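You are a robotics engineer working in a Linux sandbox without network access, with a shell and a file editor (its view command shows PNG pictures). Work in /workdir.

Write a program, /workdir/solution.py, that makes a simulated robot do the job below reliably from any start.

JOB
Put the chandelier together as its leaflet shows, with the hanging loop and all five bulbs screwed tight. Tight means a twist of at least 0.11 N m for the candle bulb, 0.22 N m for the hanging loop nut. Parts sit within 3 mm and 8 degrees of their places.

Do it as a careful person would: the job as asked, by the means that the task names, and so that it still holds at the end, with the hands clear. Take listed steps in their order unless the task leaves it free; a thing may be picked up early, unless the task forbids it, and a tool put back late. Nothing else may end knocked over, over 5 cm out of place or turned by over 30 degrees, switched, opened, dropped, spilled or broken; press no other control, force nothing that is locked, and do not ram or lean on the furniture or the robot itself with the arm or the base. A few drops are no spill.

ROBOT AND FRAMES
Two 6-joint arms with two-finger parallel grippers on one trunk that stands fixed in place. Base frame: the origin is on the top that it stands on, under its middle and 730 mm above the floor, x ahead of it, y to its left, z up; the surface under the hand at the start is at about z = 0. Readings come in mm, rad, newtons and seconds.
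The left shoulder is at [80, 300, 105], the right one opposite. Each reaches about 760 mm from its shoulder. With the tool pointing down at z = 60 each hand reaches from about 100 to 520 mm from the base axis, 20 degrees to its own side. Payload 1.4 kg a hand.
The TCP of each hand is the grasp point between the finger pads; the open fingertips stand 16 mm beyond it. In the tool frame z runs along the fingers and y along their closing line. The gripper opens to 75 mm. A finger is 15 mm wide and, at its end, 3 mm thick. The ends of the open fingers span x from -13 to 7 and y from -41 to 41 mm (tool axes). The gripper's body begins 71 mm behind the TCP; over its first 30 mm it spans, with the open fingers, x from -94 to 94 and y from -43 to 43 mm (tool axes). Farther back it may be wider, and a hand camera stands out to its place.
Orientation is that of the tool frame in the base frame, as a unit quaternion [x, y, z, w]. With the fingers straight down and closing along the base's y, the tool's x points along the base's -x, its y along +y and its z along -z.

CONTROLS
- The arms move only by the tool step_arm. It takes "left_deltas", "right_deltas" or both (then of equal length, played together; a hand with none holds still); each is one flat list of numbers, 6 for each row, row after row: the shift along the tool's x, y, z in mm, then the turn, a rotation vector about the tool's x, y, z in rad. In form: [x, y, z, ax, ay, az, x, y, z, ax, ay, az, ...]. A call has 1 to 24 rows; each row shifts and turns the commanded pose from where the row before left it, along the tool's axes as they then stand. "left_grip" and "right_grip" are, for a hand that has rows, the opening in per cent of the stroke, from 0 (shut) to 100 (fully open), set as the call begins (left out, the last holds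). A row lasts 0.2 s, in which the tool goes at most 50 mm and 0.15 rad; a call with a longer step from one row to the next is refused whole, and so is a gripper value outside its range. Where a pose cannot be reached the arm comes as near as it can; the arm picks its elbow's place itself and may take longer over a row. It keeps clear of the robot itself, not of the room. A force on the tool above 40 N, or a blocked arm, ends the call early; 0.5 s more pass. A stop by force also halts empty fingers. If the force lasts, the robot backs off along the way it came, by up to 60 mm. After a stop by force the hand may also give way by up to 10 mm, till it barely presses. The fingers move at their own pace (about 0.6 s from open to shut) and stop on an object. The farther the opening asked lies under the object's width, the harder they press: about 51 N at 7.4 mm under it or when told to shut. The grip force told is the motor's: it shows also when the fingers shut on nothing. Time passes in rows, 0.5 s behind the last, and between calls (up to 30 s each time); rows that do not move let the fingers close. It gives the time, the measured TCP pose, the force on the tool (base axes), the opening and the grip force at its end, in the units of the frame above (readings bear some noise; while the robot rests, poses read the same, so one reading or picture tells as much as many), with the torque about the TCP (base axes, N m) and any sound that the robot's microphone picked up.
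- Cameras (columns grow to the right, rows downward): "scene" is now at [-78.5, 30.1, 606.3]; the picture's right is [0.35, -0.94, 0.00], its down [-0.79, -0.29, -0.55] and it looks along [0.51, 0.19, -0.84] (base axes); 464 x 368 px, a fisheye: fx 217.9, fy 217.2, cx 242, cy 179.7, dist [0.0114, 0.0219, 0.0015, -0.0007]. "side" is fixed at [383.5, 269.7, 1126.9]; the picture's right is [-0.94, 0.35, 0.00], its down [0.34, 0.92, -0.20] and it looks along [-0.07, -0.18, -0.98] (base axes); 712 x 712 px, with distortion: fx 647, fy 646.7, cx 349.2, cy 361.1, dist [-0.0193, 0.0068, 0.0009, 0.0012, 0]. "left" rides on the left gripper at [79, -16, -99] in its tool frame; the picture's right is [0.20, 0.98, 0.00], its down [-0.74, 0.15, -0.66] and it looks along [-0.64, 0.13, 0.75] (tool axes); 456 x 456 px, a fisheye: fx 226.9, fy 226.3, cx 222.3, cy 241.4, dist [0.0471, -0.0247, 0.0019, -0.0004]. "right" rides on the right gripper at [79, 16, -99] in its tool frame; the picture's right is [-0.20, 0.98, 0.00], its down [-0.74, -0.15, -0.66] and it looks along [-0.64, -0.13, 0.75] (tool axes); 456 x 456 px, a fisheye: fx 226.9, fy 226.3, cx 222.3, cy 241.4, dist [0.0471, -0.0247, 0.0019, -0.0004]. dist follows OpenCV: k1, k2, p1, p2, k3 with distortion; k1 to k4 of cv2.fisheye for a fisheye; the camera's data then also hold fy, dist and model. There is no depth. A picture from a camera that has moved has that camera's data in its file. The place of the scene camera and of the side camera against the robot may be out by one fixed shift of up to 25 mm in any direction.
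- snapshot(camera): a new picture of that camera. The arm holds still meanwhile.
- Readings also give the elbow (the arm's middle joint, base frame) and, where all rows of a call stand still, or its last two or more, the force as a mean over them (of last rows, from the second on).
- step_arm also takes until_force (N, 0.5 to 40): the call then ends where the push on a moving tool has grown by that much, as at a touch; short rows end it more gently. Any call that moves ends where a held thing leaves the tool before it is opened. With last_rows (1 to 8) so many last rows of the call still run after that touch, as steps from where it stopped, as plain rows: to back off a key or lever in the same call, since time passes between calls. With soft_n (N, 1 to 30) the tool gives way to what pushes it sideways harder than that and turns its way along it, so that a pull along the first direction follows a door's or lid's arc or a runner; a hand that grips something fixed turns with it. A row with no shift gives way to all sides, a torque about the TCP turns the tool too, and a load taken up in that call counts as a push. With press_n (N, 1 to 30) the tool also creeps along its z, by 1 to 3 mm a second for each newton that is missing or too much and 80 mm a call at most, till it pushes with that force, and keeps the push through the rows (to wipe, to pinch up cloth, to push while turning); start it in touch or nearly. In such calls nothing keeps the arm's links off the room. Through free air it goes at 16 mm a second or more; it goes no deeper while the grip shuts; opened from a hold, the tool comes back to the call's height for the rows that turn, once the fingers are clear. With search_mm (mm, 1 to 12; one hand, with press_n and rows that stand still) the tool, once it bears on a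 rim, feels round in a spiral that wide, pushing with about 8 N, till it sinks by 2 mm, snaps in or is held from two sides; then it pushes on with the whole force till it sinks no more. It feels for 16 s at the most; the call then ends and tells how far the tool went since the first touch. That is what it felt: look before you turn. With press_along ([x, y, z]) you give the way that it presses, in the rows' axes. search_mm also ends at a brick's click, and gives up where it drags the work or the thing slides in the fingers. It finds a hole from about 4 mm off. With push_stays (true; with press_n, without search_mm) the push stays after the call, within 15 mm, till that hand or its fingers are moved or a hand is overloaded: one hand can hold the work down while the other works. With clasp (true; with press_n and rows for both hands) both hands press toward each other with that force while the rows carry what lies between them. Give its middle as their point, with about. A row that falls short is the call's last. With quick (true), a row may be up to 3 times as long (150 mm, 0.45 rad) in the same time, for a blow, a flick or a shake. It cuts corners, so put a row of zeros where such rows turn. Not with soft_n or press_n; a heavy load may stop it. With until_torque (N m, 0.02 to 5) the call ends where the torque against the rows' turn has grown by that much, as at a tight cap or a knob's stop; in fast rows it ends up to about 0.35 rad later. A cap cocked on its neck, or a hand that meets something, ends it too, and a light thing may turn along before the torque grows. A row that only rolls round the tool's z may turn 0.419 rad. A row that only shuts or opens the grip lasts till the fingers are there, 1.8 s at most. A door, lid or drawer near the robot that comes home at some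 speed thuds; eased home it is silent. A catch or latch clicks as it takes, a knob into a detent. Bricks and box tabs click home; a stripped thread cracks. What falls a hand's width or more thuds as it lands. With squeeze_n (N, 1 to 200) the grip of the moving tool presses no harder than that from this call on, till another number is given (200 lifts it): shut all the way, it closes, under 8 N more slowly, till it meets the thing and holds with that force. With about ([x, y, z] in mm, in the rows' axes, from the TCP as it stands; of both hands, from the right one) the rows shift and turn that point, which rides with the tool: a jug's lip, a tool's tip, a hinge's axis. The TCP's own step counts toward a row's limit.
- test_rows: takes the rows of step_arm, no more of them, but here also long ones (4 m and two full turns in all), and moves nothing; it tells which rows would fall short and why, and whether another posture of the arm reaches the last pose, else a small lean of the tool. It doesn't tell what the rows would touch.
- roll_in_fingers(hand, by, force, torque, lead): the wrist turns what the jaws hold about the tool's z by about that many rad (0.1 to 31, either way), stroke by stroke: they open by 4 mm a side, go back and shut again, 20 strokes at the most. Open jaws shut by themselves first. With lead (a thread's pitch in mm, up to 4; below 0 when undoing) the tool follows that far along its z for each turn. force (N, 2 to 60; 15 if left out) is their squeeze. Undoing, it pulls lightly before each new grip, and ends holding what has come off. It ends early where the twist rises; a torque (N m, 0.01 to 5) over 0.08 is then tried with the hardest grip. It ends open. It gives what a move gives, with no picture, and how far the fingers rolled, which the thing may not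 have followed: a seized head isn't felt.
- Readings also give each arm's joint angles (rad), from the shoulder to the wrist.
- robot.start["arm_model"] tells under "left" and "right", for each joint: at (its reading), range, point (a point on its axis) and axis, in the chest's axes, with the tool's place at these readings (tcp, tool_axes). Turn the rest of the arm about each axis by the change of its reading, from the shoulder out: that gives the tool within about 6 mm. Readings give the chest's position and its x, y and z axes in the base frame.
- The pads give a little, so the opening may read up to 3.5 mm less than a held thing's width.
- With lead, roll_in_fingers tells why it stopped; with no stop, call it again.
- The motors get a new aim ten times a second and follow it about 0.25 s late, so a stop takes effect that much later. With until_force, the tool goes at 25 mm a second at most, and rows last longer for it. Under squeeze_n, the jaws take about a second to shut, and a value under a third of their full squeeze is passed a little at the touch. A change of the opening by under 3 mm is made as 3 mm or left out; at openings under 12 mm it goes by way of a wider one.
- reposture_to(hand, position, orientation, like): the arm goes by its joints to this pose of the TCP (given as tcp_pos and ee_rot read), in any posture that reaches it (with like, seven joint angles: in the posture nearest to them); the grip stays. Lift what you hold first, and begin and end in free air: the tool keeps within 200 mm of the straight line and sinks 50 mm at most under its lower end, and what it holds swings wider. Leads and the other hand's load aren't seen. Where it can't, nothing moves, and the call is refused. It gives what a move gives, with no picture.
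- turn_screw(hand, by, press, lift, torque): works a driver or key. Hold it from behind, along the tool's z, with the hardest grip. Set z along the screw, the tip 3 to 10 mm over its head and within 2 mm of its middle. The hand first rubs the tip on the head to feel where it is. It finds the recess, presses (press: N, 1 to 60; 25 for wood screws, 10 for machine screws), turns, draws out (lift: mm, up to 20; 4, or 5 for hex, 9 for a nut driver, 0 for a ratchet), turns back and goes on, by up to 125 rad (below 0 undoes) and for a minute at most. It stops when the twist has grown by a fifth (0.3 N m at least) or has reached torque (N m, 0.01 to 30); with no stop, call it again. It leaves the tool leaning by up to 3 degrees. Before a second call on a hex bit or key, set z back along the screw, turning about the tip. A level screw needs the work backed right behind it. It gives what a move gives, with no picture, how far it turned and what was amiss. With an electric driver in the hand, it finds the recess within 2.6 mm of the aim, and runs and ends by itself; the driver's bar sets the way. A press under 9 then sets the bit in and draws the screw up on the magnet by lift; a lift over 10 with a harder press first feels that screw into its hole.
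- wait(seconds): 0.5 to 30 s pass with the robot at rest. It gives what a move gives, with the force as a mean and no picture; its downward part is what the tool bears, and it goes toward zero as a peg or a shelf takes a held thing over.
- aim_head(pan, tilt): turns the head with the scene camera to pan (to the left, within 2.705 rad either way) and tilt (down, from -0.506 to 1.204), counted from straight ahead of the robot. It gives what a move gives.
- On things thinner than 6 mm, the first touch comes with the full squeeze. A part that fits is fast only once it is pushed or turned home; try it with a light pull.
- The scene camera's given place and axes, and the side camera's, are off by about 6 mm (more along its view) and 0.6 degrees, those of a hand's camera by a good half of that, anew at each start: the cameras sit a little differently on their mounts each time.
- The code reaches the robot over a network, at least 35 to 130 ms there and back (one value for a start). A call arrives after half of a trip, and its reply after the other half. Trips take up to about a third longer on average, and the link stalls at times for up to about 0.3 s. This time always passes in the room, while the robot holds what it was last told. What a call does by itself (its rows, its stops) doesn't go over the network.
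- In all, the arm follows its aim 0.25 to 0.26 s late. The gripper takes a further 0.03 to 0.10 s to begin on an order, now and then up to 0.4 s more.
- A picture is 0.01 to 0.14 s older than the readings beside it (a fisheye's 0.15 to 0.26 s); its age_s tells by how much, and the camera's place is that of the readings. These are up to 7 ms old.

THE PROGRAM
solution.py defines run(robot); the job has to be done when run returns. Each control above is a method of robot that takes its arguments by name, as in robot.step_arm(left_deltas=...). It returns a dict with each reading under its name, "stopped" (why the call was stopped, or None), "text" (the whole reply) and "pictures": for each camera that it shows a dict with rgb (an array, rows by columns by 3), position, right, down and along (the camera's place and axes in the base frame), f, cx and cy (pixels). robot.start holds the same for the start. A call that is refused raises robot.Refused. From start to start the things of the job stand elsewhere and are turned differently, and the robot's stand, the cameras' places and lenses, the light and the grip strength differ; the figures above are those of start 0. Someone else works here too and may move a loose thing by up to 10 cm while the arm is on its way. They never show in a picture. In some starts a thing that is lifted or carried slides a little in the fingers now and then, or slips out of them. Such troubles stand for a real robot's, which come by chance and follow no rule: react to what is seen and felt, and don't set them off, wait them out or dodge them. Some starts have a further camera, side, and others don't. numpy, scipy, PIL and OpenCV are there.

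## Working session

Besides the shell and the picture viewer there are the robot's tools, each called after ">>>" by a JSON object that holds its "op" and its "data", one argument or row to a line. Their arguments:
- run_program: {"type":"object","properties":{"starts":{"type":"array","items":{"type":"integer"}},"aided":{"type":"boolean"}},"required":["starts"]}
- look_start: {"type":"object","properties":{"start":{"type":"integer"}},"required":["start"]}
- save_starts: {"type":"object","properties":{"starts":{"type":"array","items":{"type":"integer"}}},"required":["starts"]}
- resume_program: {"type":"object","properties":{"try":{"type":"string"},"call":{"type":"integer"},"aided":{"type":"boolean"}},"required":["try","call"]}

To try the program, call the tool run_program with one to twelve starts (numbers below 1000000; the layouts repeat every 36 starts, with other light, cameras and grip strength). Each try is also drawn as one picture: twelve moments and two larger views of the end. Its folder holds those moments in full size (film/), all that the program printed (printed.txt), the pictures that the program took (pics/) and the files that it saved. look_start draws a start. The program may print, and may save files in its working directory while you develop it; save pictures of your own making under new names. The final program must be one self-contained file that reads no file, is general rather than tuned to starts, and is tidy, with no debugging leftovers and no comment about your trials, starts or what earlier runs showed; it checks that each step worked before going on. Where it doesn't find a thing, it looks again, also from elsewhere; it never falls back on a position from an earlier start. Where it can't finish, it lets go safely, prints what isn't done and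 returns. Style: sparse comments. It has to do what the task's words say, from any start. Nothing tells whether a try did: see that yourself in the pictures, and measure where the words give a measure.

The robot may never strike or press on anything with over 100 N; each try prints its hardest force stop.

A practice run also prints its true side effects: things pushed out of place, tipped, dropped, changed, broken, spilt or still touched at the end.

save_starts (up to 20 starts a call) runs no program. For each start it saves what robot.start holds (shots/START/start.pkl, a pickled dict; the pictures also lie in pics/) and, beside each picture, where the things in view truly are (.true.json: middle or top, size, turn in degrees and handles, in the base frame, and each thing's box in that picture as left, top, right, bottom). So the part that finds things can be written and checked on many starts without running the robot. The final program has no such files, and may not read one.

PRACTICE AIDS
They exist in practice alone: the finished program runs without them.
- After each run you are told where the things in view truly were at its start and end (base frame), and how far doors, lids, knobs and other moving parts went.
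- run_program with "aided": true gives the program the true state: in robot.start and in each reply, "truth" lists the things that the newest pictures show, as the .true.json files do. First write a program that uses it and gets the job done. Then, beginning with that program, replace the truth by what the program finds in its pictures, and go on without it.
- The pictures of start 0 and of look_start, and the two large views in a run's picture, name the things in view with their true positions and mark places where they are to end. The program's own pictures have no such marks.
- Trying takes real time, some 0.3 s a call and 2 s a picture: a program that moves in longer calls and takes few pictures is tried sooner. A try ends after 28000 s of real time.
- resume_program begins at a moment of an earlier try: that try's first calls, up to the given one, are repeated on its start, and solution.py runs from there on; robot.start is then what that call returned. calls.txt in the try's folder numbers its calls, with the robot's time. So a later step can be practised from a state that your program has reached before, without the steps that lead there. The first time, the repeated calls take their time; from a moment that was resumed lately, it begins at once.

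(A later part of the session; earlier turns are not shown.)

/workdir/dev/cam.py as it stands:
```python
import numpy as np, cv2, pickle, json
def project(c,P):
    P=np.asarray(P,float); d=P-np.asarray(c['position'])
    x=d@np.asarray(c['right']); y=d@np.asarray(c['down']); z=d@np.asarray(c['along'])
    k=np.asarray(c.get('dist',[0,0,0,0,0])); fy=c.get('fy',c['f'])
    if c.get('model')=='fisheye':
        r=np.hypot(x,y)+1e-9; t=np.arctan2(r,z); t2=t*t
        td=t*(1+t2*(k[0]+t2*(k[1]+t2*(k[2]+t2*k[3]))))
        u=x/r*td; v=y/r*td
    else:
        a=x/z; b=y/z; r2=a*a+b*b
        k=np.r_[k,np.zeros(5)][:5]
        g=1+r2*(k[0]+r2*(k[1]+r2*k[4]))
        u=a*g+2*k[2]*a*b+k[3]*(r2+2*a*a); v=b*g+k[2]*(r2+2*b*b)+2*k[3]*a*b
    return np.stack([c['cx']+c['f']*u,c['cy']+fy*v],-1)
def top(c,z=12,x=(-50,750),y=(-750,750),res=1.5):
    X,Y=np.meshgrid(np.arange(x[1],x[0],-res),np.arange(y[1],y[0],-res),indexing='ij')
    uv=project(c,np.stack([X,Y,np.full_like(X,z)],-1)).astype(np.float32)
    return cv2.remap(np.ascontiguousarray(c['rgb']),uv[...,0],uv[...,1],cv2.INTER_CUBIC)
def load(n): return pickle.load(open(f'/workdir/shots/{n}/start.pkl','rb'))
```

View /workdir/view/m0.png

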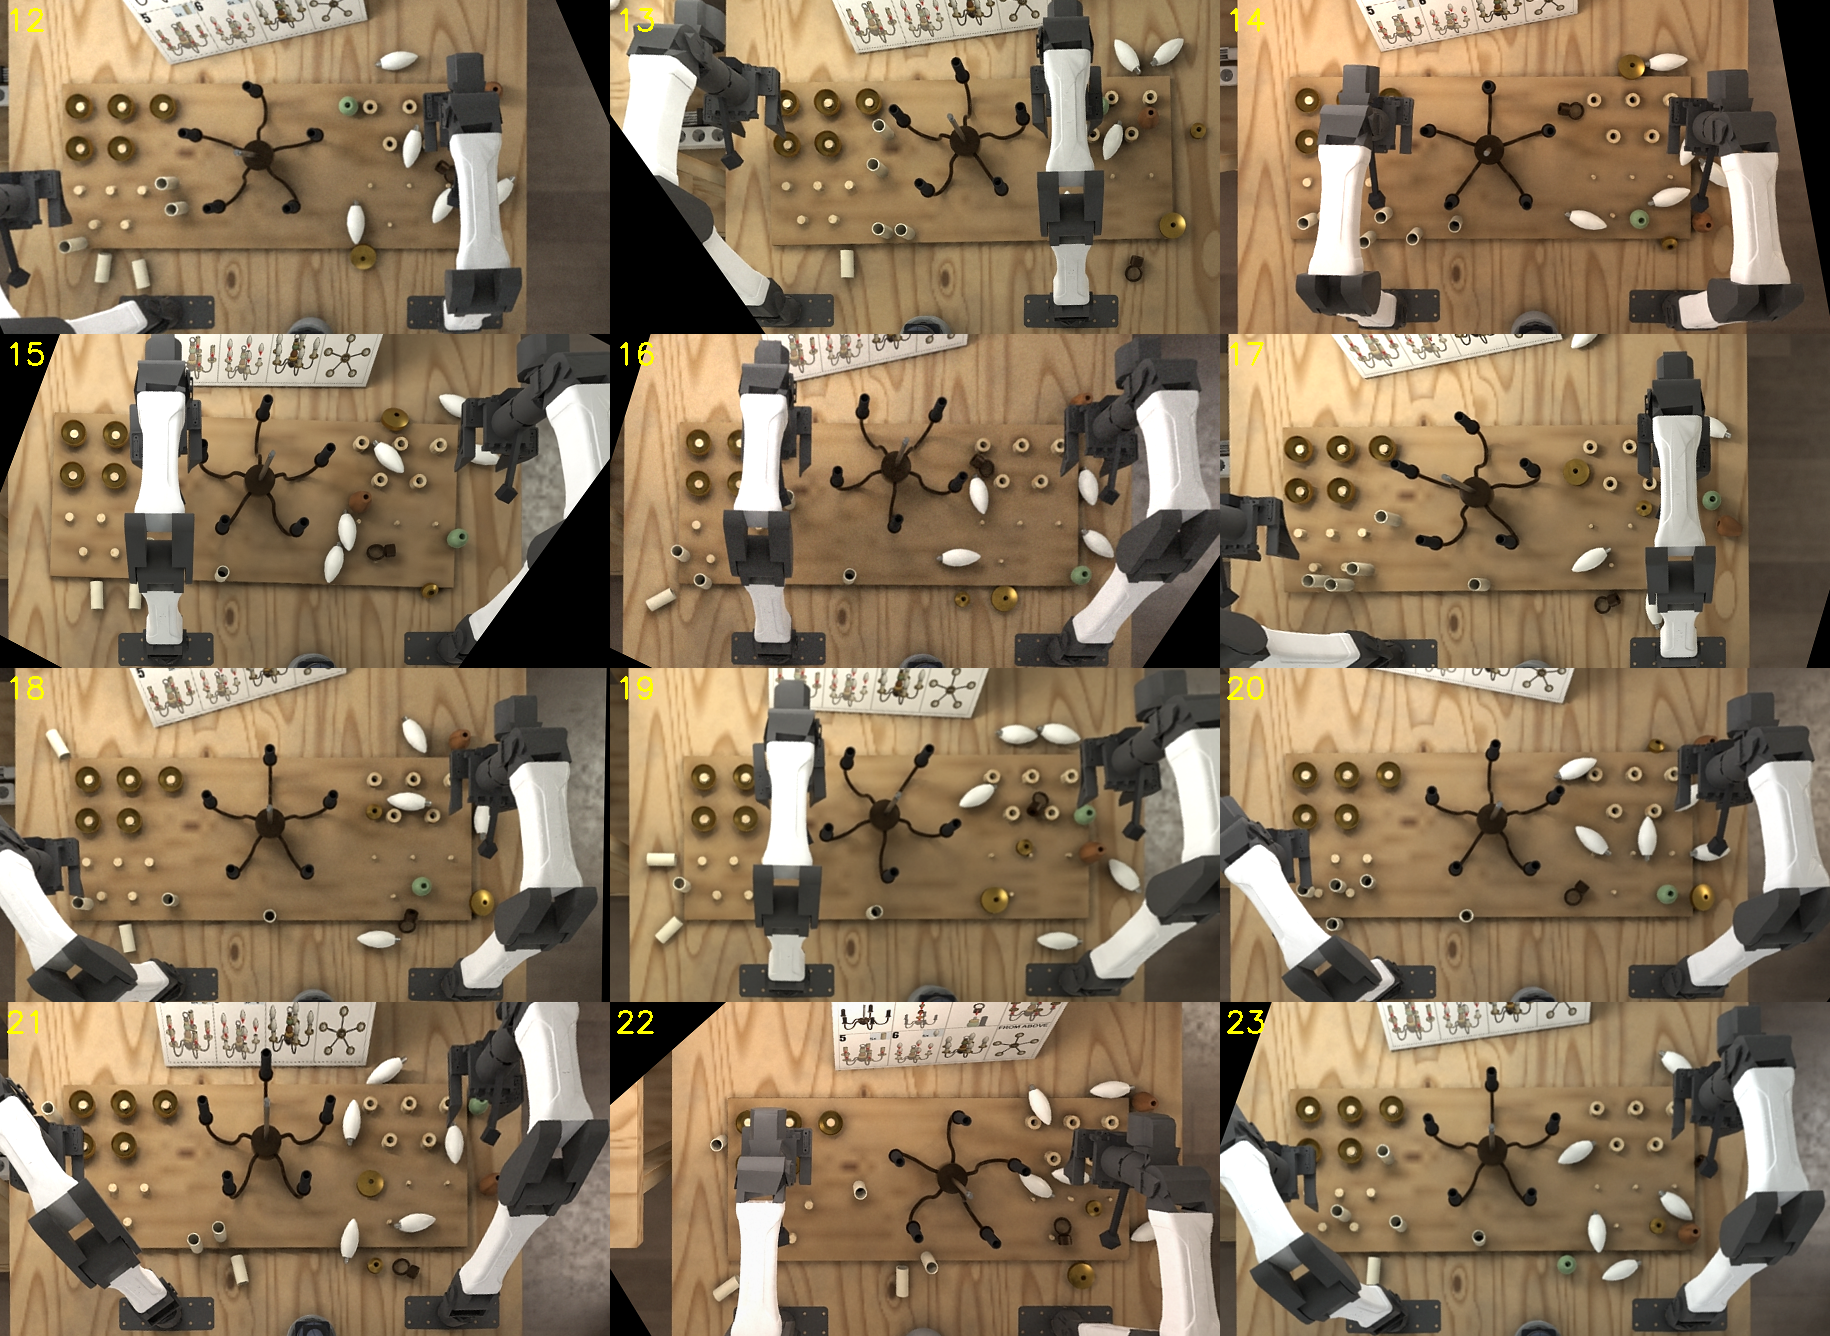

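View /workdir/view/m1.png

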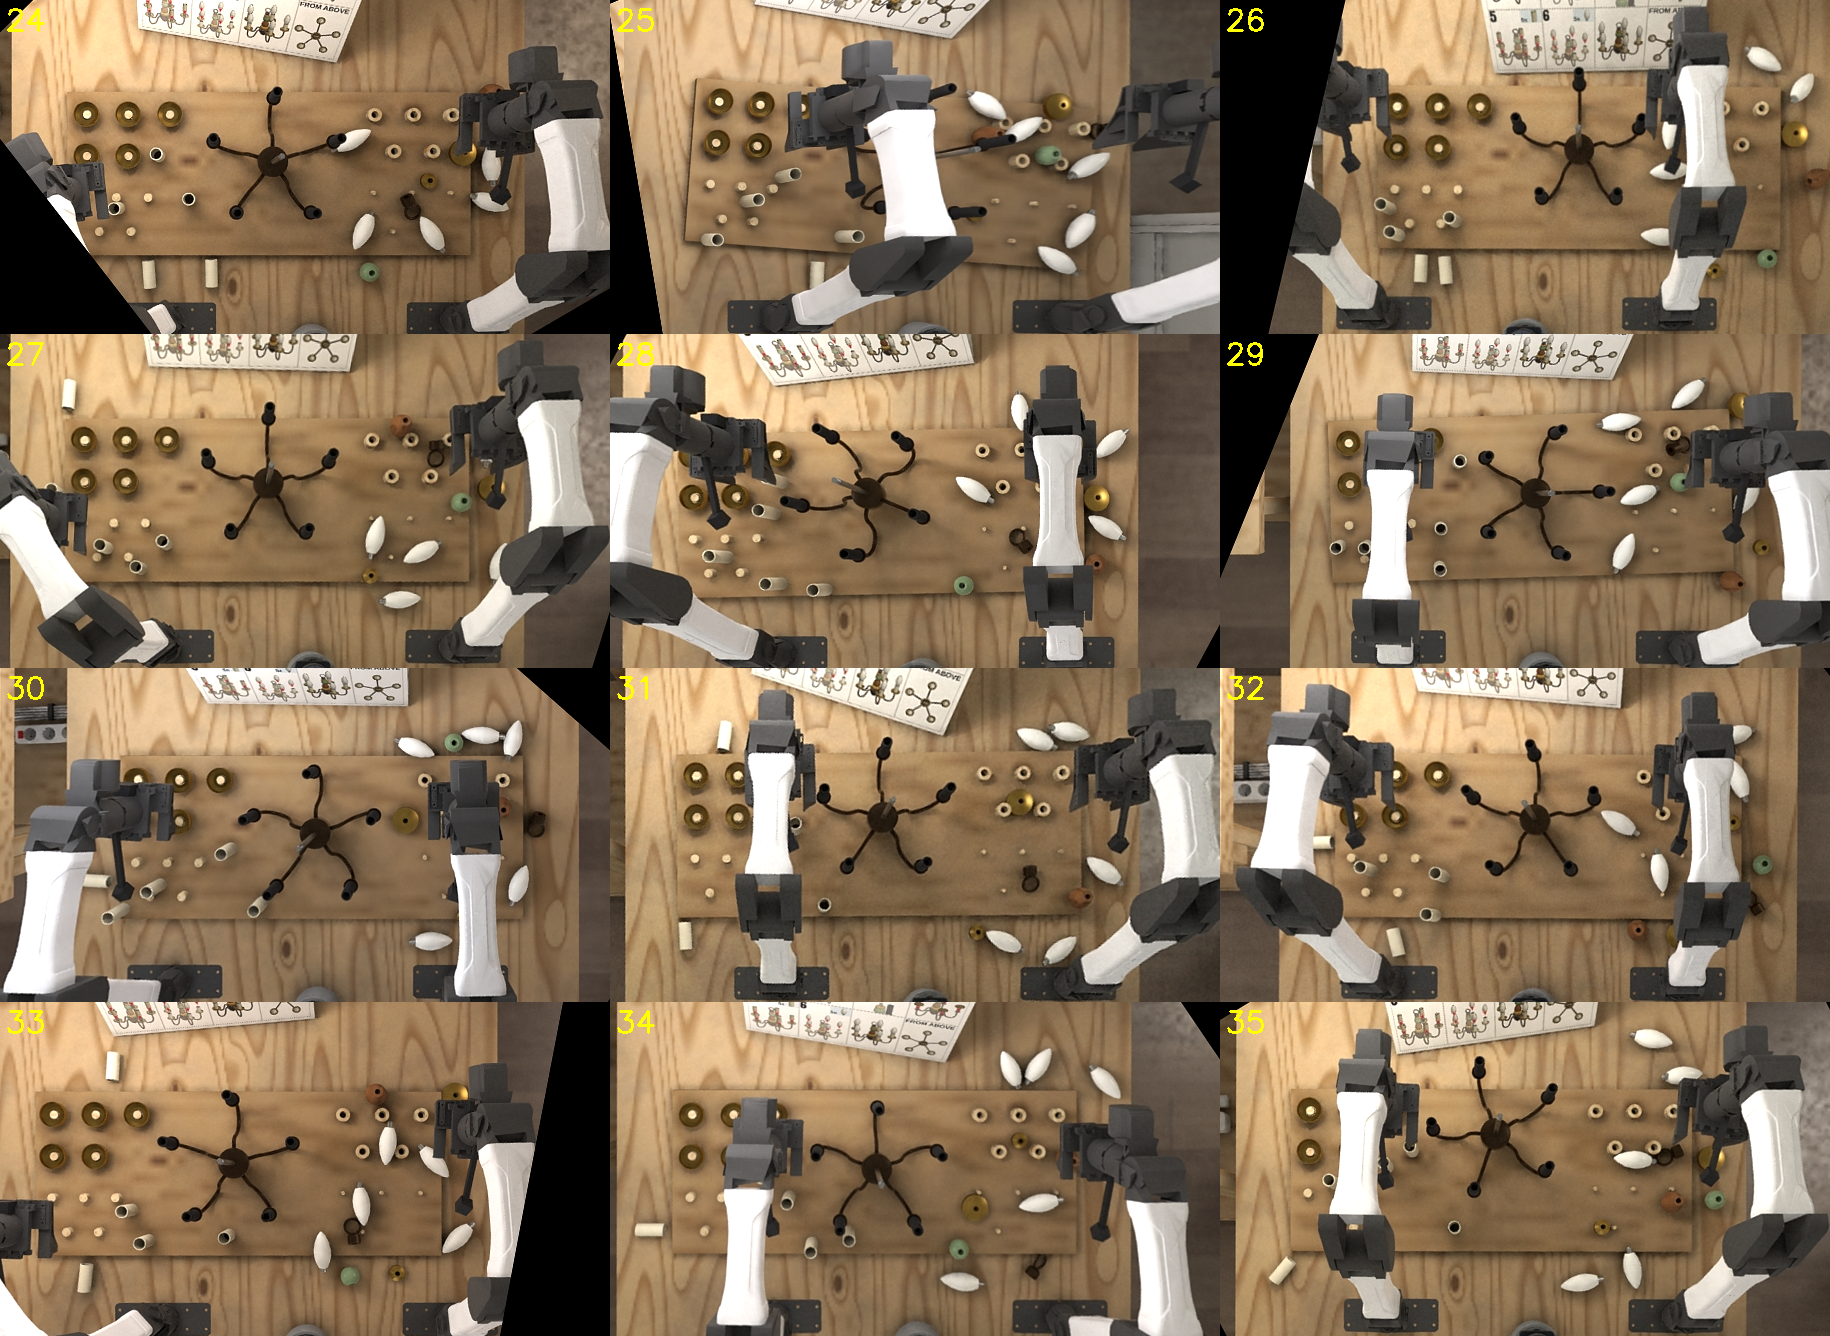

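```bash
cd /workdir; python3 - <<'E'
import sys; sys.path.insert(0,'dev')
from cam import *
from scipy.spatial.transform import Rotation as Rot
np.set_printoptions(precision=3,suppress=True,linewidth=150)
# bring the model to a canonical pose
for n in (0,2,9):
  s=load(n)
  for side in ('left','right'):
    m=s['arm_model'][side]; idx=[0,1,3,4,5,6]
    P=np.array(m['point'])[idx]; A=np.array(m['axis'])[idx]; at=np.array(m['at'])[idx]
    q0=np.array([0,0,np.pi/2,np.pi/2,np.pi/2,0])
    R=np.eye(3); t=np.zeros(3); out=[];ax=[]
    for p,a,d in zip(P,A,q0-at):
        out.append(R@p+t); ax.append(R@a)
        r=Rot.from_rotvec(a/np.linalg.norm(a)*d).as_matrix()
        t=R@(p-r@p)+t; R=R@r
    print(n,side,np.array(out).round(1).tolist(), np.array(ax).round(3).tolist(), R@m['tcp']+t, (R@np.array(m['tool_axes']).T).round(3).tolist())
E
cat > solution.py <<'E'
import os, time, sys
import numpy as np
def run(robot):
    print(os.getcwd(), os.listdir('.'), os.path.exists('/workdir/dev/cam.py'), os.cpu_count())
    print([a for a in dir(robot) if not a.startswith('_')])
    if 'truth' in robot.start: print(robot.start['truth'])
    t=time.time()
    r=robot.step_arm(left_deltas=[0,0,-20,0,0,0]*2)
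    print(time.time()-t, r.keys(), list(r.get('pictures',{})), r['text'])
    for i in range(3):
        t=time.time()
        r=robot.step_arm(left_deltas=[0,0,0,0,0,0])
        print(time.time()-t, r['left_tcp_pos'], r['left_ee_rot'], r['clock'])
    for c in ('left','scene','side'):
        t=time.time()
        r=robot.snapshot(camera=c)
        print(time.time()-t, r.keys(), list(r.get('pictures',{})), r['text'])
    print(r.get('truth'))
    t=time.time()
    r=robot.test_rows(left_deltas=[0,0,-50,0,0,0]*3)
    print(time.time()-t, r)
    for d in (1,1,1,1,1,1,-1,-1,-1,-1,-1,-1):
        r=robot.step_arm(left_deltas=[d,0,0,0,0,0])
        print(d, r['left_tcp_pos'], r['left_ee_rot'], r['left_ft_force'], r['left_joint angles'], r['clock'])
    for d in (1,1,1,1,1,1,-1,-1,-1,-1,-1,-1):
        r=robot.step_arm(left_deltas=[0,d,0,0,0,0])
        print(d, r['left_tcp_pos'], r['left_ee_rot'], r['left_ft_force'], r['left_joint angles'], r['clock'])
    t=time.time()
    r=robot.step_arm(left_deltas=[0,0,0,0,0,0]*24)
    print(time.time()-t, r['text'])
E
```

```text
0 left [[60.0, 300.0, -40.9], [80.0, 300.0, 0.0], [80.0, 300.0, 264.0], [325.0, 300.0, 324.0], [364.4, 300.0, 250.0], [325.0, 300.0, 214.7]] [[0.0, 0.0, -1.0], [-0.0, 1.0, 0.0], [-0.0, 1.0, 0.0], [-0.0, 1.0, 0.0], [1.0, 0.0, 0.0], [-0.0, 0.0, 1.0]] [281.001 299.959  83.803] [[-1.0, -0.0, 0.0], [-0.0, 1.0, -0.0], [-0.0, -0.0, -1.0]]
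0 right [[60.0, -300.0, -40.9], [80.0, -300.0, -0.0], [80.0, -300.0, 264.1], [325.0, -300.0, 324.1], [364.5, -300.0, 250.0], [325.0, -300.0, 214.8]] [[0.0, 0.0, 1.0], [0.0, 1.0, 0.0], [0.0, 1.0, 0.0], [0.0, 1.0, 0.0], [-1.0, 0.0, -0.0], [0.0, -0.0, -1.0]] [ 281.    -300.022   83.77 ] [[-1.0, 0.0, 0.0], [0.0, 1.0, -0.0], [-0.0, -0.0, -1.0]]
2 left [[60.0, 300.0, -40.9], [80.0, 300.0, 0.0], [80.0, 300.0, 264.0], [325.0, 300.0, 324.0], [364.5, 300.1, 249.9], [325.0, 300.1, 214.7]] [[0.0, 0.0, -1.0], [-0.0, 1.0, 0.0], [-0.0, 1.0, -0.0], [-0.0, 1.0, 0.0], [1.0, 0.0, -0.0], [0.0, 0.0, 1.0]] [280.951 299.963  83.674] [[-1.0, -0.0, -0.0], [-0.0, 1.0, -0.0], [0.0, -0.0, -1.0]]
2 right [[60.0, -300.0, -40.9], [80.0, -299.9, -0.0], [80.0, -299.9, 264.0], [325.0, -300.0, 324.0], [364.5, -300.0, 250.0], [325.0, -299.9, 214.7]] [[0.0, 0.0, 1.0], [-0.0, 1.0, 0.0], [-0.0, 1.0, -0.0], [-0.0, 1.0, -0.0], [-1.0, -0.0, 0.0], [-0.0, 0.0, -1.0]] [ 280.958 -299.994   83.747] [[-1.0, 0.0, -0.0], [-0.0, 1.0, 0.0], [0.0, -0.0, -1.0]]
9 left [[60.0, 300.0, -40.9], [80.0, 300.0, 0.0], [80.0, 300.0, 264.0], [325.0, 299.9, 324.0], [364.5, 300.0, 250.0], [325.0, 300.0, 214.7]] [[0.0, 0.0, -1.0], [0.0, 1.0, 0.0], [0.0, 1.0, -0.0], [0.0, 1.0, -0.0], [1.0, 0.0, 0.0], [-0.0, -0.0, 1.0]] [281.014 300.007  83.74 ] [[-1.0, 0.0, 0.0], [0.0, 1.0, 0.0], [-0.0, -0.0, -1.0]]
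9 right [[60.0, -300.0, -40.9], [80.0, -299.9, -0.0], [80.0, -300.0, 264.1], [325.0, -300.0, 324.1], [364.5, -300.0, 250.0], [325.0, -300.1, 214.8]] [[0.0, 0.0, 1.0], [-0.0, 1.0, 0.0], [-0.0, 1.0, -0.0], [-0.0, 1.0, -0.0], [-1.0, -0.0, -0.0], [0.0, -0.0, -1.0]] [ 280.977 -300.005   83.75 ] [[-1.0, -0.0, 0.0], [-0.0, 1.0, -0.0], [-0.0, -0.0, -1.0]]
```

>>> {"op": "run_program", "data": {
  "starts": [0],
  "aided": true
}}

```text
start 0: the program ran to its end; ended at 27 s after 33 calls; force stops 0; side effects: none; picture: runs/004_start0/film.png
truly, at the start (base frame, mm): chandelier frame middle [397.0, 90.0, 115.0], turned -90.0 degrees; brass drip cup middle [485.0, 465.0, 27.0], turned -90.0 degrees; candle sleeve middle [201.0, 173.0, 40.0], turned 144.0 degrees; brass drip cup middle [485.0, 380.0, 27.0], turned -90.0 degrees; candle sleeve middle [227.0, 80.0, 40.0], turned -51.0 degrees; brass drip cup middle [485.0, 295.0, 27.0], turned -90.0 degrees; candle sleeve middle [196.0, 335.0, 40.0], turned 12.0 degrees; brass drip cup middle [400.0, 465.0, 27.0], turned -90.0 degrees; candle sleeve middle [310.0, 383.0, 40.0], turned -50.0 degrees; brass drip cup middle [400.0, 380.0, 27.0], turned -90.0 degrees; candle sleeve middle [274.0, 260.0, 40.0], turned -63.0 degrees; brass column foot middle [164.0, -73.0, 8.0], turned -172.0 degrees; wooden column vase middle [376.0, -356.0, 25.0], turned 25.0 degrees; green column ball middle [523.0, -361.0, 17.0], turned 171.0 degrees; brass column neck middle [233.0, -347.0, 8.0], turned 150.0 degrees; candle bulb middle [162.0, -235.0, 17.0], turned 127.0 degrees
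truly, at the end (base frame, mm): chandelier frame middle [397.0, 90.0, 115.0], turned -90.0 degrees; brass drip cup middle [485.0, 465.0, 27.0], turned -90.0 degrees; candle sleeve middle [201.0, 173.0, 40.0], turned 144.0 degrees; brass drip cup middle [485.0, 380.0, 27.0], turned -90.0 degrees; candle sleeve middle [227.0, 80.0, 40.0], turned -51.0 degrees; brass drip cup middle [485.0, 295.0, 27.0], turned -90.0 degrees; candle sleeve middle [196.0, 335.0, 40.0], turned 12.0 degrees; brass drip cup middle [400.0, 465.0, 27.0], turned -90.0 degrees; candle sleeve middle [310.0, 383.0, 40.0], turned -50.0 degrees; brass drip cup middle [400.0, 380.0, 27.0], turned -90.0 degrees; candle sleeve middle [274.0, 260.0, 40.0], turned -63.0 degrees; brass column foot middle [164.0, -73.0, 8.0], turned -172.0 degrees; wooden column vase middle [376.0, -356.0, 25.0], turned 25.0 degrees; green column ball middle [523.0, -361.0, 17.0], turned 171.0 degrees; brass column neck middle [233.0, -347.0, 8.0], turned 150.0 degrees; candle bulb middle [162.0, -235.0, 17.0], turned 127.0 degrees
.9
-1 [398.8, 291.3, 154.5] [-0.002, 1.0, -0.011, 0.009] [-8.4, -0.3, -5.0] [0.014, 0.436, 0.0, 1.171, 1.517, 1.55, 0.017] 12.7
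1 [399.2, 291.2, 155.1] [-0.002, 1.0, -0.011, 0.01] [-8.7, -0.8, -4.7] [0.012, 0.436, 0.0, 1.168, 1.517, 1.55, 0.017] 13.4
1 [399.4, 291.5, 155.4] [-0.002, 1.0, -0.011, 0.01] [-8.7, -1.2, -4.4] [0.012, 0.436, 0.0, 1.168, 1.518, 1.55, 0.016] 14.2
1 [399.3, 291.6, 155.6] [-0.002, 1.0, -0.011, 0.01] [-9.4, -1.7, -5.0] [0.012, 0.436, 0.0, 1.166, 1.518, 1.55, 0.016] 14.9
1 [399.3, 291.8, 155.5] [-0.002, 1.0, -0.011, 0.01] [-6.7, -0.5, -2.9] [0.01, 0.436, 0.0, 1.166, 1.518, 1.55, 0.016] 15.8
1 [399.4, 293.1, 155.7] [-0.003, 1.0, -0.011, 0.01] [-8.3, -1.0, -4.4] [0.007, 0.436, 0.0, 1.166, 1.518, 1.55, 0.014] 16.6
1 [399.4, 294.5, 155.6] [-0.003, 1.0, -0.011, 0.01] [-5.9, -1.1, -2.7] [0.003, 0.436, 0.0, 1.166, 1.518, 1.55, 0.01] 17.4
-1 [399.4, 294.4, 155.6] [-0.003, 1.0, -0.011, 0.01] [-5.5, -1.6, -2.6] [0.003, 0.436, 0.0, 1.166, 1.518, 1.55, 0.01] 18.1
-1 [399.4, 294.3, 155.5] [-0.003, 1.0, -0.011, 0.01] [-6.2, -1.3, -3.4] [0.005, 0.436, 0.0, 1.166, 1.518, 1.55, 0.01] 18.9
-1 [399.4, 294.2, 155.5] [-0.003, 1.0, -0.011, 0.01] [-7.6, -0.4, -3.2] [0.005, 0.436, 0.0, 1.166, 1.518, 1.55, 0.012] 19.6
-1 [399.4, 294.0, 155.7] [-0.002, 1.0, -0.011, 0.011] [-8.5, 1.0, -4.4] [0.007, 0.436, 0.0, 1.166, 1.518, 1.55, 0.012] 20.4
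-1 [399.4, 293.6, 155.8] [-0.002, 1.0, -0.011, 0.011] [-5.3, -0.5, -2.7] [0.007, 0.436, 0.0, 1.166, 1.518, 1.55, 0.012] 21.1
-1 [399.4, 293.3, 155.8] [-0.002, 1.0, -0.011, 0.01] [-6.4, -0.5, -3.5] [0.009, 0.436, 0.0, 1.166, 1.518, 1.55, 0.012] 21.9
3.1313586235046387 clock: 27.2
left_tcp_pos: [399.4, 293.3, 155.8]
left_ee_rot: [-0.002, 1.0, -0.011, 0.01]
left_ft_force: [-6.5, 0.3, -2.1]
left_mean force: [-5.91, 0.05, -2.98]
left_moment: [-0.02, -0.13, 0.0]
left_gripper_width: 75.0
left_grasp_force: 0.1
left_joint angles: [0.009, 0.436, 0.0, 1.166, 1.518, 1.55, 0.012]
left_elbow: [191.0, 299.0, 344.1]
right_tcp_pos: [398.8, -290.8, 122.0]
right_ee_rot: [0.002, 1.0, 0.011, -0.006]
right_ft_force: [-0.3, 0.9, -0.2]
right_mean force: [0.11, 0.06, -0.06]
right_moment: [-0.02, 0.03, -0.03]
right_gripper_width: 75.0
right_grasp_force: 0.0
right_joint angles: [0.014, 0.447, 0.0, 1.29, 1.417, 1.548, 0.017]
right_elbow: [194.0, -298.0, 343.0]
left joints allow a turn about the tool's z of: [2.094, -2.094]
chest position: [-0.1, -0.0, 105.1]
chest axes: [[1.0, 0.0, 0.0], [0.0, 1.0, 0.0], [0.0, 0.0, 1.0]]
head pan, tilt: [0.354, 0.995]
```

```bash
cd /workdir; ls -R runs/004_start0 | head -40; cut -c1-600 runs/004_start0/printed.txt | head -150 | grep -v "^right_\|^chest\|^head"; head -5 runs/004_start0/calls.txt
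```

```text
runs/004_start0:
calls.txt
film
film.png
pics
printed.txt
solution.py

runs/004_start0/film:
00_0s.png
01_3s.png
02_3s.png
03_9s.png
04_9s.png
05_14s.png
06_14s.png
07_20s.png
08_20s.png
09_27s.png
10_27s.png
11_27s.png

runs/004_start0/pics:
000_left.json
000_left.png
000_right.json
000_right.png
000_scene.json
000_scene.png
000_side.json
000_side.png
005_left.json
005_left.png
006_scene.json
006_scene.png
007_side.json
007_side.png
/workdir/runs/004_start0 ['.link', 'solution.py', 'printed.txt', 'pics'] True 2
['Refused', 'start']
[{'name': 'chandelier frame', 'centre': [397.0, 90.0, 115.0], 'size': [260.0, 249.0, 206.0], 'yaw': -90.0, 'tilt': 0, 'foot_top_z': [12.0, 218.0]}, {'name': 'brass drip cup', 'centre': [485.0, 465.0, 27.0], 'size': [52.0, 52.0, 14.0], 'yaw': -90.0, 'tilt': 0, 'foot_top_z': [20.0, 34.0]}, {'name': 'candle sleeve', 'centre': [201.0, 173.0, 40.0], 'size': [25.0, 24.0, 56.0], 'yaw': 144.0, 'tilt': 0, 'foot_top_z': [12.0, 68.0]}, {'name': 'brass drip cup', 'centre': [485.0, 380.0, 27.0], 'size': [52.0, 52.0, 14.0], 'yaw': -90.0, 'tilt': 0, 'foot_top_z': [20.0, 34.0]}, {'name': 'candle sleeve', 'cen
0.7971768379211426 dict_keys(['stopped', 'text', 'clock', 'left_tcp_pos', 'left_ee_rot', 'left_ft_force', 'left_moment', 'left_gripper_width', 'left_grasp_force', 'left_joint angles', 'left_elbow', 'right_tcp_pos', 'right_ee_rot', 'right_ft_force', 'right_moment', 'right_gripper_width', 'right_grasp_force', 'right_joint angles', 'right_elbow', "left joints allow a turn about the tool's z of", 'chest position', 'chest axes', 'head pan, tilt', 'truth', 'pictures']) [] clock: 1.0
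left_tcp_pos: [402.9, 291.4, 152.5]
left_ee_rot: [-0.001, 1.0, -0.011, 0.018]
left_ft_force: [-6.1, -0.8, -4.2]
left_moment: [-0.01, -0.09, 0.02]
left_gripper_width: 75.0
left_grasp_force: 0.1
left_joint angles: [0.012, 0.436, 0.0, 1.176, 1.496, 1.55, 0.017]
left_elbow: [191.1, 298.0, 343.9]
left joints allow a turn about the tool's z of: [2.094, -2.094]
0.5349290370941162 [398.4, 291.5, 153.3] [-0.002, 1.0, -0.011, 0.008] 1.7
0.5180082321166992 [398.4, 291.5, 153.3] [-0.002, 1.0, -0.011, 0.008] 2.5
0.5516490936279297 [398.4, 291.5, 153.3] [-0.002, 1.0, -0.011, 0.008] 3.2
0.9171371459960938 dict_keys(['stopped', 'text', 'taken', 'truth', 'pictures']) ['left'] taken
0.7980842590332031 dict_keys(['stopped', 'text', 'taken', 'truth', 'pictures']) ['scene'] taken
1.394765853881836 dict_keys(['stopped', 'text', 'taken', 'truth', 'pictures']) ['side'] taken
[{'name': 'chandelier frame', 'centre': [397.0, 90.0, 115.0], 'size': [260.0, 249.0, 206.0], 'yaw': -90.0, 'tilt': 0, 'foot_top_z': [12.0, 218.0]}, {'name': 'brass drip cup', 'centre': [485.0, 465.0, 27.0], 'size': [52.0, 52.0, 14.0], 'yaw': -90.0, 'tilt': 0, 'foot_top_z': [20.0, 34.0]}, {'name': 'candle sleeve', 'centre': [201.0, 173.0, 40.0], 'size': [25.0, 24.0, 56.0], 'yaw': 144.0, 'tilt': 0, 'foot_top_z': [12.0, 68.0]}, {'name': 'brass drip cup', 'centre': [485.0, 380.0, 27.0], 'size': [52.0, 52.0, 14.0], 'yaw': -90.0, 'tilt': 0, 'foot_top_z': [20.0, 34.0]}, {'name': 'candle sleeve', 'cen
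0.24132299423217773 {'stopped': None, 'text': 'left hand would fall short: row 1, 2, 3 (row 1: joint 4 at its end (1 is at the shoulder); short by 51.0 mm and 0.0 rad; no clear posture reaches the last pose from here)', 'left hand would fall short': 'row 1, 2, 3 (row 1: joint 4 at its end (1 is at the shoulder); short by 51.0 mm and 0.0 rad; no clear posture reaches the last pose from here)', 'truth': [{'name': 'chandelier frame', 'centre': [397.0, 90.0, 115.0], 'size': [260.0, 249.0, 206.0], 'yaw': -90.0, 'tilt': 0, 'foot_top_z': [12.0, 218.0]}, {'name': 'brass drip cup', 'centre': [485.0, 46
1 [398.4, 291.5, 153.3] [-0.002, 1.0, -0.011, 0.008] [-7.3, -0.6, -5.4] [0.012, 0.436, 0.0, 1.176, 1.513, 1.55, 0.017] 4.3
1 [398.3, 291.3, 153.4] [-0.002, 1.0, -0.011, 0.008] [-6.5, -0.5, -3.8] [0.012, 0.436, 0.0, 1.176, 1.515, 1.55, 0.017] 5.2
1 [398.4, 291.5, 153.5] [-0.002, 1.0, -0.011, 0.008] [-3.1, -0.4, -2.9] [0.012, 0.435, 0.0, 1.176, 1.515, 1.55, 0.017] 5.9
1 [398.4, 291.4, 153.5] [-0.002, 1.0, -0.011, 0.008] [-0.5, 0.1, -0.6] [0.012, 0.435, 0.0, 1.176, 1.513, 1.55, 0.017] 6.7
1 [398.3, 291.2, 153.6] [-0.002, 1.0, -0.011, 0.008] [-0.7, -0.8, 0.1] [0.014, 0.435, 0.0, 1.176, 1.515, 1.55, 0.017] 7.4
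1 [398.3, 291.5, 153.6] [-0.002, 1.0, -0.011, 0.008] [1.1, 0.3, 0.7] [0.012, 0.435, 0.0, 1.176, 1.515, 1.55, 0.017] 8.2
-1 [398.3, 291.5, 153.6] [-0.002, 1.0, -0.011, 0.008] [0.8, -1.1, -0.1] [0.012, 0.435, 0.0, 1.176, 1.515, 1.55, 0.017] 8.9
-1 [398.1, 291.4, 153.6] [-0.002, 1.0, -0.011, 0.008] [-2.2, -0.4, -1.3] [0.012, 0.435, 0.0, 1.176, 1.515, 1.55, 0.017] 9.7
-1 [398.2, 291.5, 153.5] [-0.002, 1.0, -0.011, 0.008] [-2.9, 0.0, -1.4] [0.012, 0.435, 0.0, 1.176, 1.515, 1.55, 0.017] 10.4
-1 [398.2, 291.6, 153.5] [-0.003, 1.0, -0.011, 0.008] [-5.6, 0.8, -3.8] [0.012, 0.435, 0.0, 1.176, 1.515, 1.55, 0.017] 11.2
-1 [398.1, 291.5, 153.7] [-0.002, 1.0, -0.011, 0.007] [-8.1, -0.5, -5.3] [0.012, 0.436, 0.0, 1.175, 1.517, 1.55, 0.017] 11.9
-1 [398.8, 291.3, 154.5] [-0.002, 1.0, -0.011, 0.009] [-8.4, -0.3, -5.0] [0.014, 0.436, 0.0, 1.171, 1.517, 1.55, 0.017] 12.7
1 [399.2, 291.2, 155.1] [-0.002, 1.0, -0.011, 0.01] [-8.7, -0.8, -4.7] [0.012, 0.436, 0.0, 1.168, 1.517, 1.55, 0.017] 13.4
1 [399.4, 291.5, 155.4] [-0.002, 1.0, -0.011, 0.01] [-8.7, -1.2, -4.4] [0.012, 0.436, 0.0, 1.168, 1.518, 1.55, 0.016] 14.2
1 [399.3, 291.6, 155.6] [-0.002, 1.0, -0.011, 0.01] [-9.4, -1.7, -5.0] [0.012, 0.436, 0.0, 1.166, 1.518, 1.55, 0.016] 14.9
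1 [399.3, 291.8, 155.5] [-0.002, 1.0, -0.011, 0.01] [-6.7, -0.5, -2.9] [0.01, 0.436, 0.0, 1.166, 1.518, 1.55, 0.016] 15.8
1 [399.4, 293.1, 155.7] [-0.003, 1.0, -0.011, 0.01] [-8.3, -1.0, -4.4] [0.007, 0.436, 0.0, 1.166, 1.518, 1.55, 0.014] 16.6
1 [399.4, 294.5, 155.6] [-0.003, 1.0, -0.011, 0.01] [-5.9, -1.1, -2.7] [0.003, 0.436, 0.0, 1.166, 1.518, 1.55, 0.01] 17.4
-1 [399.4, 294.4, 155.6] [-0.003, 1.0, -0.011, 0.01] [-5.5, -1.6, -2.6] [0.003, 0.436, 0.0, 1.166, 1.518, 1.55, 0.01] 18.1
-1 [399.4, 294.3, 155.5] [-0.003, 1.0, -0.011, 0.01] [-6.2, -1.3, -3.4] [0.005, 0.436, 0.0, 1.166, 1.518, 1.55, 0.01] 18.9
-1 [399.4, 294.2, 155.5] [-0.003, 1.0, -0.011, 0.01] [-7.6, -0.4, -3.2] [0.005, 0.436, 0.0, 1.166, 1.518, 1.55, 0.012] 19.6
-1 [399.4, 294.0, 155.7] [-0.002, 1.0, -0.011, 0.011] [-8.5, 1.0, -4.4] [0.007, 0.436, 0.0, 1.166, 1.518, 1.55, 0.012] 20.4
-1 [399.4, 293.6, 155.8] [-0.002, 1.0, -0.011, 0.011] [-5.3, -0.5, -2.7] [0.007, 0.436, 0.0, 1.166, 1.518, 1.55, 0.012] 21.1
-1 [399.4, 293.3, 155.8] [-0.002, 1.0, -0.011, 0.01] [-6.4, -0.5, -3.5] [0.009, 0.436, 0.0, 1.166, 1.518, 1.55, 0.012] 21.9
3.1313586235046387 clock: 27.2
left_tcp_pos: [399.4, 293.3, 155.8]
left_ee_rot: [-0.002, 1.0, -0.011, 0.01]
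left_ft_force: [-6.5, 0.3, -2.1]
left_mean force: [-5.91, 0.05, -2.98]
left_moment: [-0.02, -0.13, 0.0]
left_gripper_width: 75.0
left_grasp_force: 0.1
left_joint angles: [0.009, 0.436, 0.0, 1.166, 1.518, 1.55, 0.012]
left_elbow: [191.0, 299.0, 344.1]
left joints allow a turn about the tool's z of: [2.094, -2.094]
1 1.0 s step_arm
2 1.7 s step_arm
3 2.5 s step_arm
4 3.2 s step_arm
5 3.2 s snapshot
```

```bash
cd /workdir; cat > dev/kin.py <<'E'
import numpy as np
from scipy.spatial.transform import Rotation as Rot
SIDE={'left':1,'right':-1}
LO=np.array([-2.5,-1.5,-1.53,-3.1,-1.53,-2.05]); HI=np.array([2.5,2.05,1.48,-0.04,1.53,2.05])
R0=np.diag([-1.,1,-1])
def rx(a): c,s=np.cos(a),np.sin(a); return np.array([[1,0,0],[0,c,-s],[0,s,c]])
def ry(a): c,s=np.cos(a),np.sin(a); return np.array([[c,0,s],[0,1,0],[-s,0,c]])
def rz(a): c,s=np.cos(a),np.sin(a); return np.array([[c,-s,0],[s,c,0],[0,0,1]])
def pose(R,p):
    T=np.eye(4); T[:3,:3]=R; T[:3,3]=p; return T
def inv(T): return pose(T[:3,:3].T,-T[:3,:3].T@T[:3,3])
def chain(side,q):
    R1=rz(q[0]); p1=np.array([60,300*SIDE[side],105.]); p2=p1+R1@[20,0,0]
    R2=R1@ry(q[1]); p3=p2+R2@[0,0,264]
    R3=R2@ry(q[2]); p4=p3+R3@[245,0,60]
    R4=R3@ry(q[3]); p5=p4+R4@[0,0,-74]
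    R5=R4@rx(q[4]); R6=R5@rz(q[5])
    T=pose(R6@R0,p5+R6@[-44,0,-166.25])
    return np.array([p1,p2,p3,p4,p5,p5]),np.array([[0,0,1],R1[:,1],R1[:,1],R1[:,1],R4[:,0],R5[:,2]]),T
def fk(side,q): return chain(side,q)[2]
def jac(side,q):
    P,A,T=chain(side,q)
    return np.vstack([np.cross(A,T[:3,3]-P).T,A.T])
def ik(side,T,check=True):
    R6=T[:3,:3]@R0; W=T[:3,3]-R6@[-44,0,-166.25]-[60,300*SIDE[side],105]
    q1=np.arctan2(W[1],W[0]); M=rz(-q1)@R6
    q5=np.arcsin(np.clip(-M[1,2],-1,1)); a=np.arctan2(M[0,2],M[2,2]); q6=np.arctan2(M[1,0],M[1,1])
    x=np.hypot(W[0],W[1])-20+74*np.sin(a); z=W[2]+74*np.cos(a)
    L=np.hypot(245,60); d=np.hypot(x,z); c=(d*d-264**2-L*L)/(2*264*L)
    if abs(c)>1: return None
    e=np.arccos(c); q2=np.arctan2(x,z)-np.arctan2(L*np.sin(e),264+L*np.cos(e)); q3=e-np.arctan2(245,60)
    q=np.array([q1,q2,q3,a-q2-q3,q5,q6])
    if check and ((q<LO).any() or (q>HI).any()): return None
    return q
def joints(side,r):
    a=np.array(r[side+'_joint angles'])[[0,1,3,4,5,6]]-[0,0,np.pi/2,np.pi/2,np.pi/2,0]
    return a*([-1,1,1,1,1,1] if side=='left' else [1,1,1,1,-1,-1])
def tcp(side,r): return pose(Rot.from_quat(r[side+'_ee_rot']).as_matrix(),r[side+'_tcp_pos'])
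def tool(p,az,tilt,roll=0):
    return pose(rz(az)@ry(-tilt)@rz(roll)@R0,p)
def delta(A,B):
    D=inv(A)@B; return np.r_[D[:3,3],Rot.from_matrix(D[:3,:3]).as_rotvec()]
E
cat > dev/ex.py <<'E'
import sys,pickle; sys.path.insert(0,'/workdir/dev')
from kin import *
np.set_printoptions(precision=3,suppress=True,linewidth=170)
class Ex:
    def __init__(s,robot,sync=True):
        s.r=robot; s.log=[]; s.last=robot.start; s.q={}; s.n=0
        for side in SIDE:
            s.q[side]=joints(side,robot.start)
            if sync:
                T=fk(side,s.q[side])
                s.call('reposture_to',hand=side,position=T[:3,3].tolist(),orientation=Rot.from_matrix(T[:3,:3]).as_quat().tolist())
    def call(s,name,**k):
        r=getattr(s.r,name)(**k); s.n+=1
        if 'clock' in r: s.last=r
        s.log.append(dict(name=name,n=s.n,k=k,r={a:b for a,b in r.items() if a not in('text',)},last={a:b for a,b in s.last.items() if a not in('pictures','text','truth')},cmd={a:b.copy() for a,b in s.q.items()}))
        if r.get('stopped'): print('STOP',name,r['stopped'])
        return r
    def path(s,side,qs,**k):
        rows=[]; ends=[]; q=s.q[side]
        for g in qs:
            n=1
            while True:
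                pts=[q+(g-q)*i/n for i in range(n+1)]
                d=[delta(fk(side,a),fk(side,b)) for a,b in zip(pts,pts[1:])]
                if all(np.linalg.norm(x[:3])<k.get('vmax',40) and np.linalg.norm(x[3:])<.14 for x in d): break
                n+=1
            rows+=d; ends+=pts[1:]; q=g
        k.pop('vmax',0)
        for i in range(0,len(rows),24):
            s.q[side]=ends[min(i+23,len(rows)-1)]
            r=s.call('step_arm',**{side+'_deltas':np.concatenate(rows[i:i+24]).tolist()},**k)
        return r
    def go(s,side,T,still=2,**k):
        q=ik(side,T)
        if q is None: print('unreachable',T[:3,3],ik(side,T,False)); return
        return s.path(side,[q]*(1+still),**k)
    def line(s,side,T,step=10,still=2,**k):
        A=fk(side,s.q[side]); d=delta(A,T); n=max(1,int(np.ceil(max(np.linalg.norm(d[:3])/step,np.linalg.norm(d[3:])/.1))))
        qs=[ik(side,A@pose(Rot.from_rotvec(d[3:]*i/n).as_matrix(),d[:3]*i/n)) for i in range(1,n+1)]
        if any(q is None for q in qs): print('unreachable line'); return
        return s.path(side,qs+[qs[-1]]*still,**k)
    def snap(s,c): return s.call('snapshot',camera=c)['pictures'][c]
    def save(s): pickle.dump(s.log,open('log.pkl','wb'))
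def aim(side,p,tilt,roll=0,daz=0):
    return tool(p,np.arctan2(p[1]-300*SIDE[side],p[0]-60)+daz,np.radians(tilt),roll)
E
cat > solution.py <<'E'
import sys; sys.path.insert(0,'/workdir/dev')
from ex import *
def run(robot):
    e=Ex(robot)
    try:
        rng=np.random.default_rng(0)
        for side in SIDE:
            sg=SIDE[side]
            e.go(side,aim(side,[380,330*sg,250],40))
            q0=e.q[side].copy()
            for a in list(np.arange(1,9))+list(np.arange(7,-9,-1))+list(np.arange(-7,1)):
                e.path(side,[q0+a*np.array([.006,.006,.006,.008,.008,.008])]*3)
        for side in SIDE:
            sg=SIDE[side]
            for p,t,ro,da in [([330,260*sg,300],30,0,0),([330,200*sg+60,290],30,0,-.3*sg),([360,150*sg+80,290],45,0,0),([370,70*sg+90,280],45,0,0),([385,90,280],45,0,0),([385,90,280],60,0,0.4),([385,90,280],60,0,-0.4),([385,90,280],45,0.8,0),([385,90,280],45,-0.8,0),([300,60,280],45,0,0),([300,250*sg,260],30,0,0),([300,300*sg,140],5,0,0),([400,330*sg,130],5,0,0),([450,380*sg,120],15,0,0),([330,430*sg,140],5,0,0),([300,400*sg,300],40,0,0)]:
                e.go(side,aim(side,p,t,ro,da),still=3); e.snap(side)
        e.snap('side'); e.snap('scene')
    finally: e.save()
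E
```

```text
(no output)
```

>>> {"op": "run_program", "data": {
  "starts": [0]
}}

```text
start 0: the program ran to its end; ended at 151 s after 134 calls; force stops 0; side effects: none; picture: runs/005_start0/film.png
truly, at the start (base frame, mm): chandelier frame middle [397.0, 90.0, 115.0], turned -90.0 degrees; brass drip cup middle [485.0, 465.0, 27.0], turned -90.0 degrees; candle sleeve middle [201.0, 173.0, 40.0], turned 144.0 degrees; brass drip cup middle [485.0, 380.0, 27.0], turned -90.0 degrees; candle sleeve middle [227.0, 80.0, 40.0], turned -51.0 degrees; brass drip cup middle [485.0, 295.0, 27.0], turned -90.0 degrees; candle sleeve middle [196.0, 335.0, 40.0], turned 12.0 degrees; brass drip cup middle [400.0, 465.0, 27.0], turned -90.0 degrees; candle sleeve middle [310.0, 383.0, 40.0], turned -50.0 degrees; brass drip cup middle [400.0, 380.0, 27.0], turned -90.0 degrees; candle sleeve middle [274.0, 260.0, 40.0], turned -63.0 degrees; brass column foot middle [164.0, -73.0, 8.0], turned -172.0 degrees; wooden column vase middle [376.0, -356.0, 25.0], turned 25.0 degrees; green column ball middle [523.0, -361.0, 17.0], turned 171.0 degrees; brass column neck middle [233.0, -347.0, 8.0], turned 150.0 degrees; candle bulb middle [162.0, -235.0, 17.0], turned 127.0 degrees
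truly, at the end (base frame, mm): chandelier frame middle [397.0, 90.0, 115.0], turned -90.0 degrees; brass drip cup middle [485.0, 465.0, 27.0], turned -90.0 degrees; candle sleeve middle [201.0, 173.0, 40.0], turned 144.0 degrees; brass drip cup middle [485.0, 380.0, 27.0], turned -90.0 degrees; candle sleeve middle [227.0, 80.0, 40.0], turned -51.0 degrees; brass drip cup middle [485.0, 295.0, 27.0], turned -90.0 degrees; candle sleeve middle [196.0, 335.0, 40.0], turned 12.0 degrees; brass drip cup middle [400.0, 465.0, 27.0], turned -90.0 degrees; candle sleeve middle [310.0, 383.0, 40.0], turned -50.0 degrees; brass drip cup middle [400.0, 380.0, 27.0], turned -90.0 degrees; candle sleeve middle [274.0, 260.0, 40.0], turned -63.0 degrees; brass column foot middle [164.0, -73.0, 8.0], turned -172.0 degrees; wooden column vase middle [376.0, -356.0, 25.0], turned 25.0 degrees; green column ball middle [523.0, -361.0, 17.0], turned 171.0 degrees; brass column neck middle [233.0, -347.0, 8.0], turned 150.0 degrees; candle bulb middle [162.0, -235.0, 17.0], turned 127.0 degrees
```

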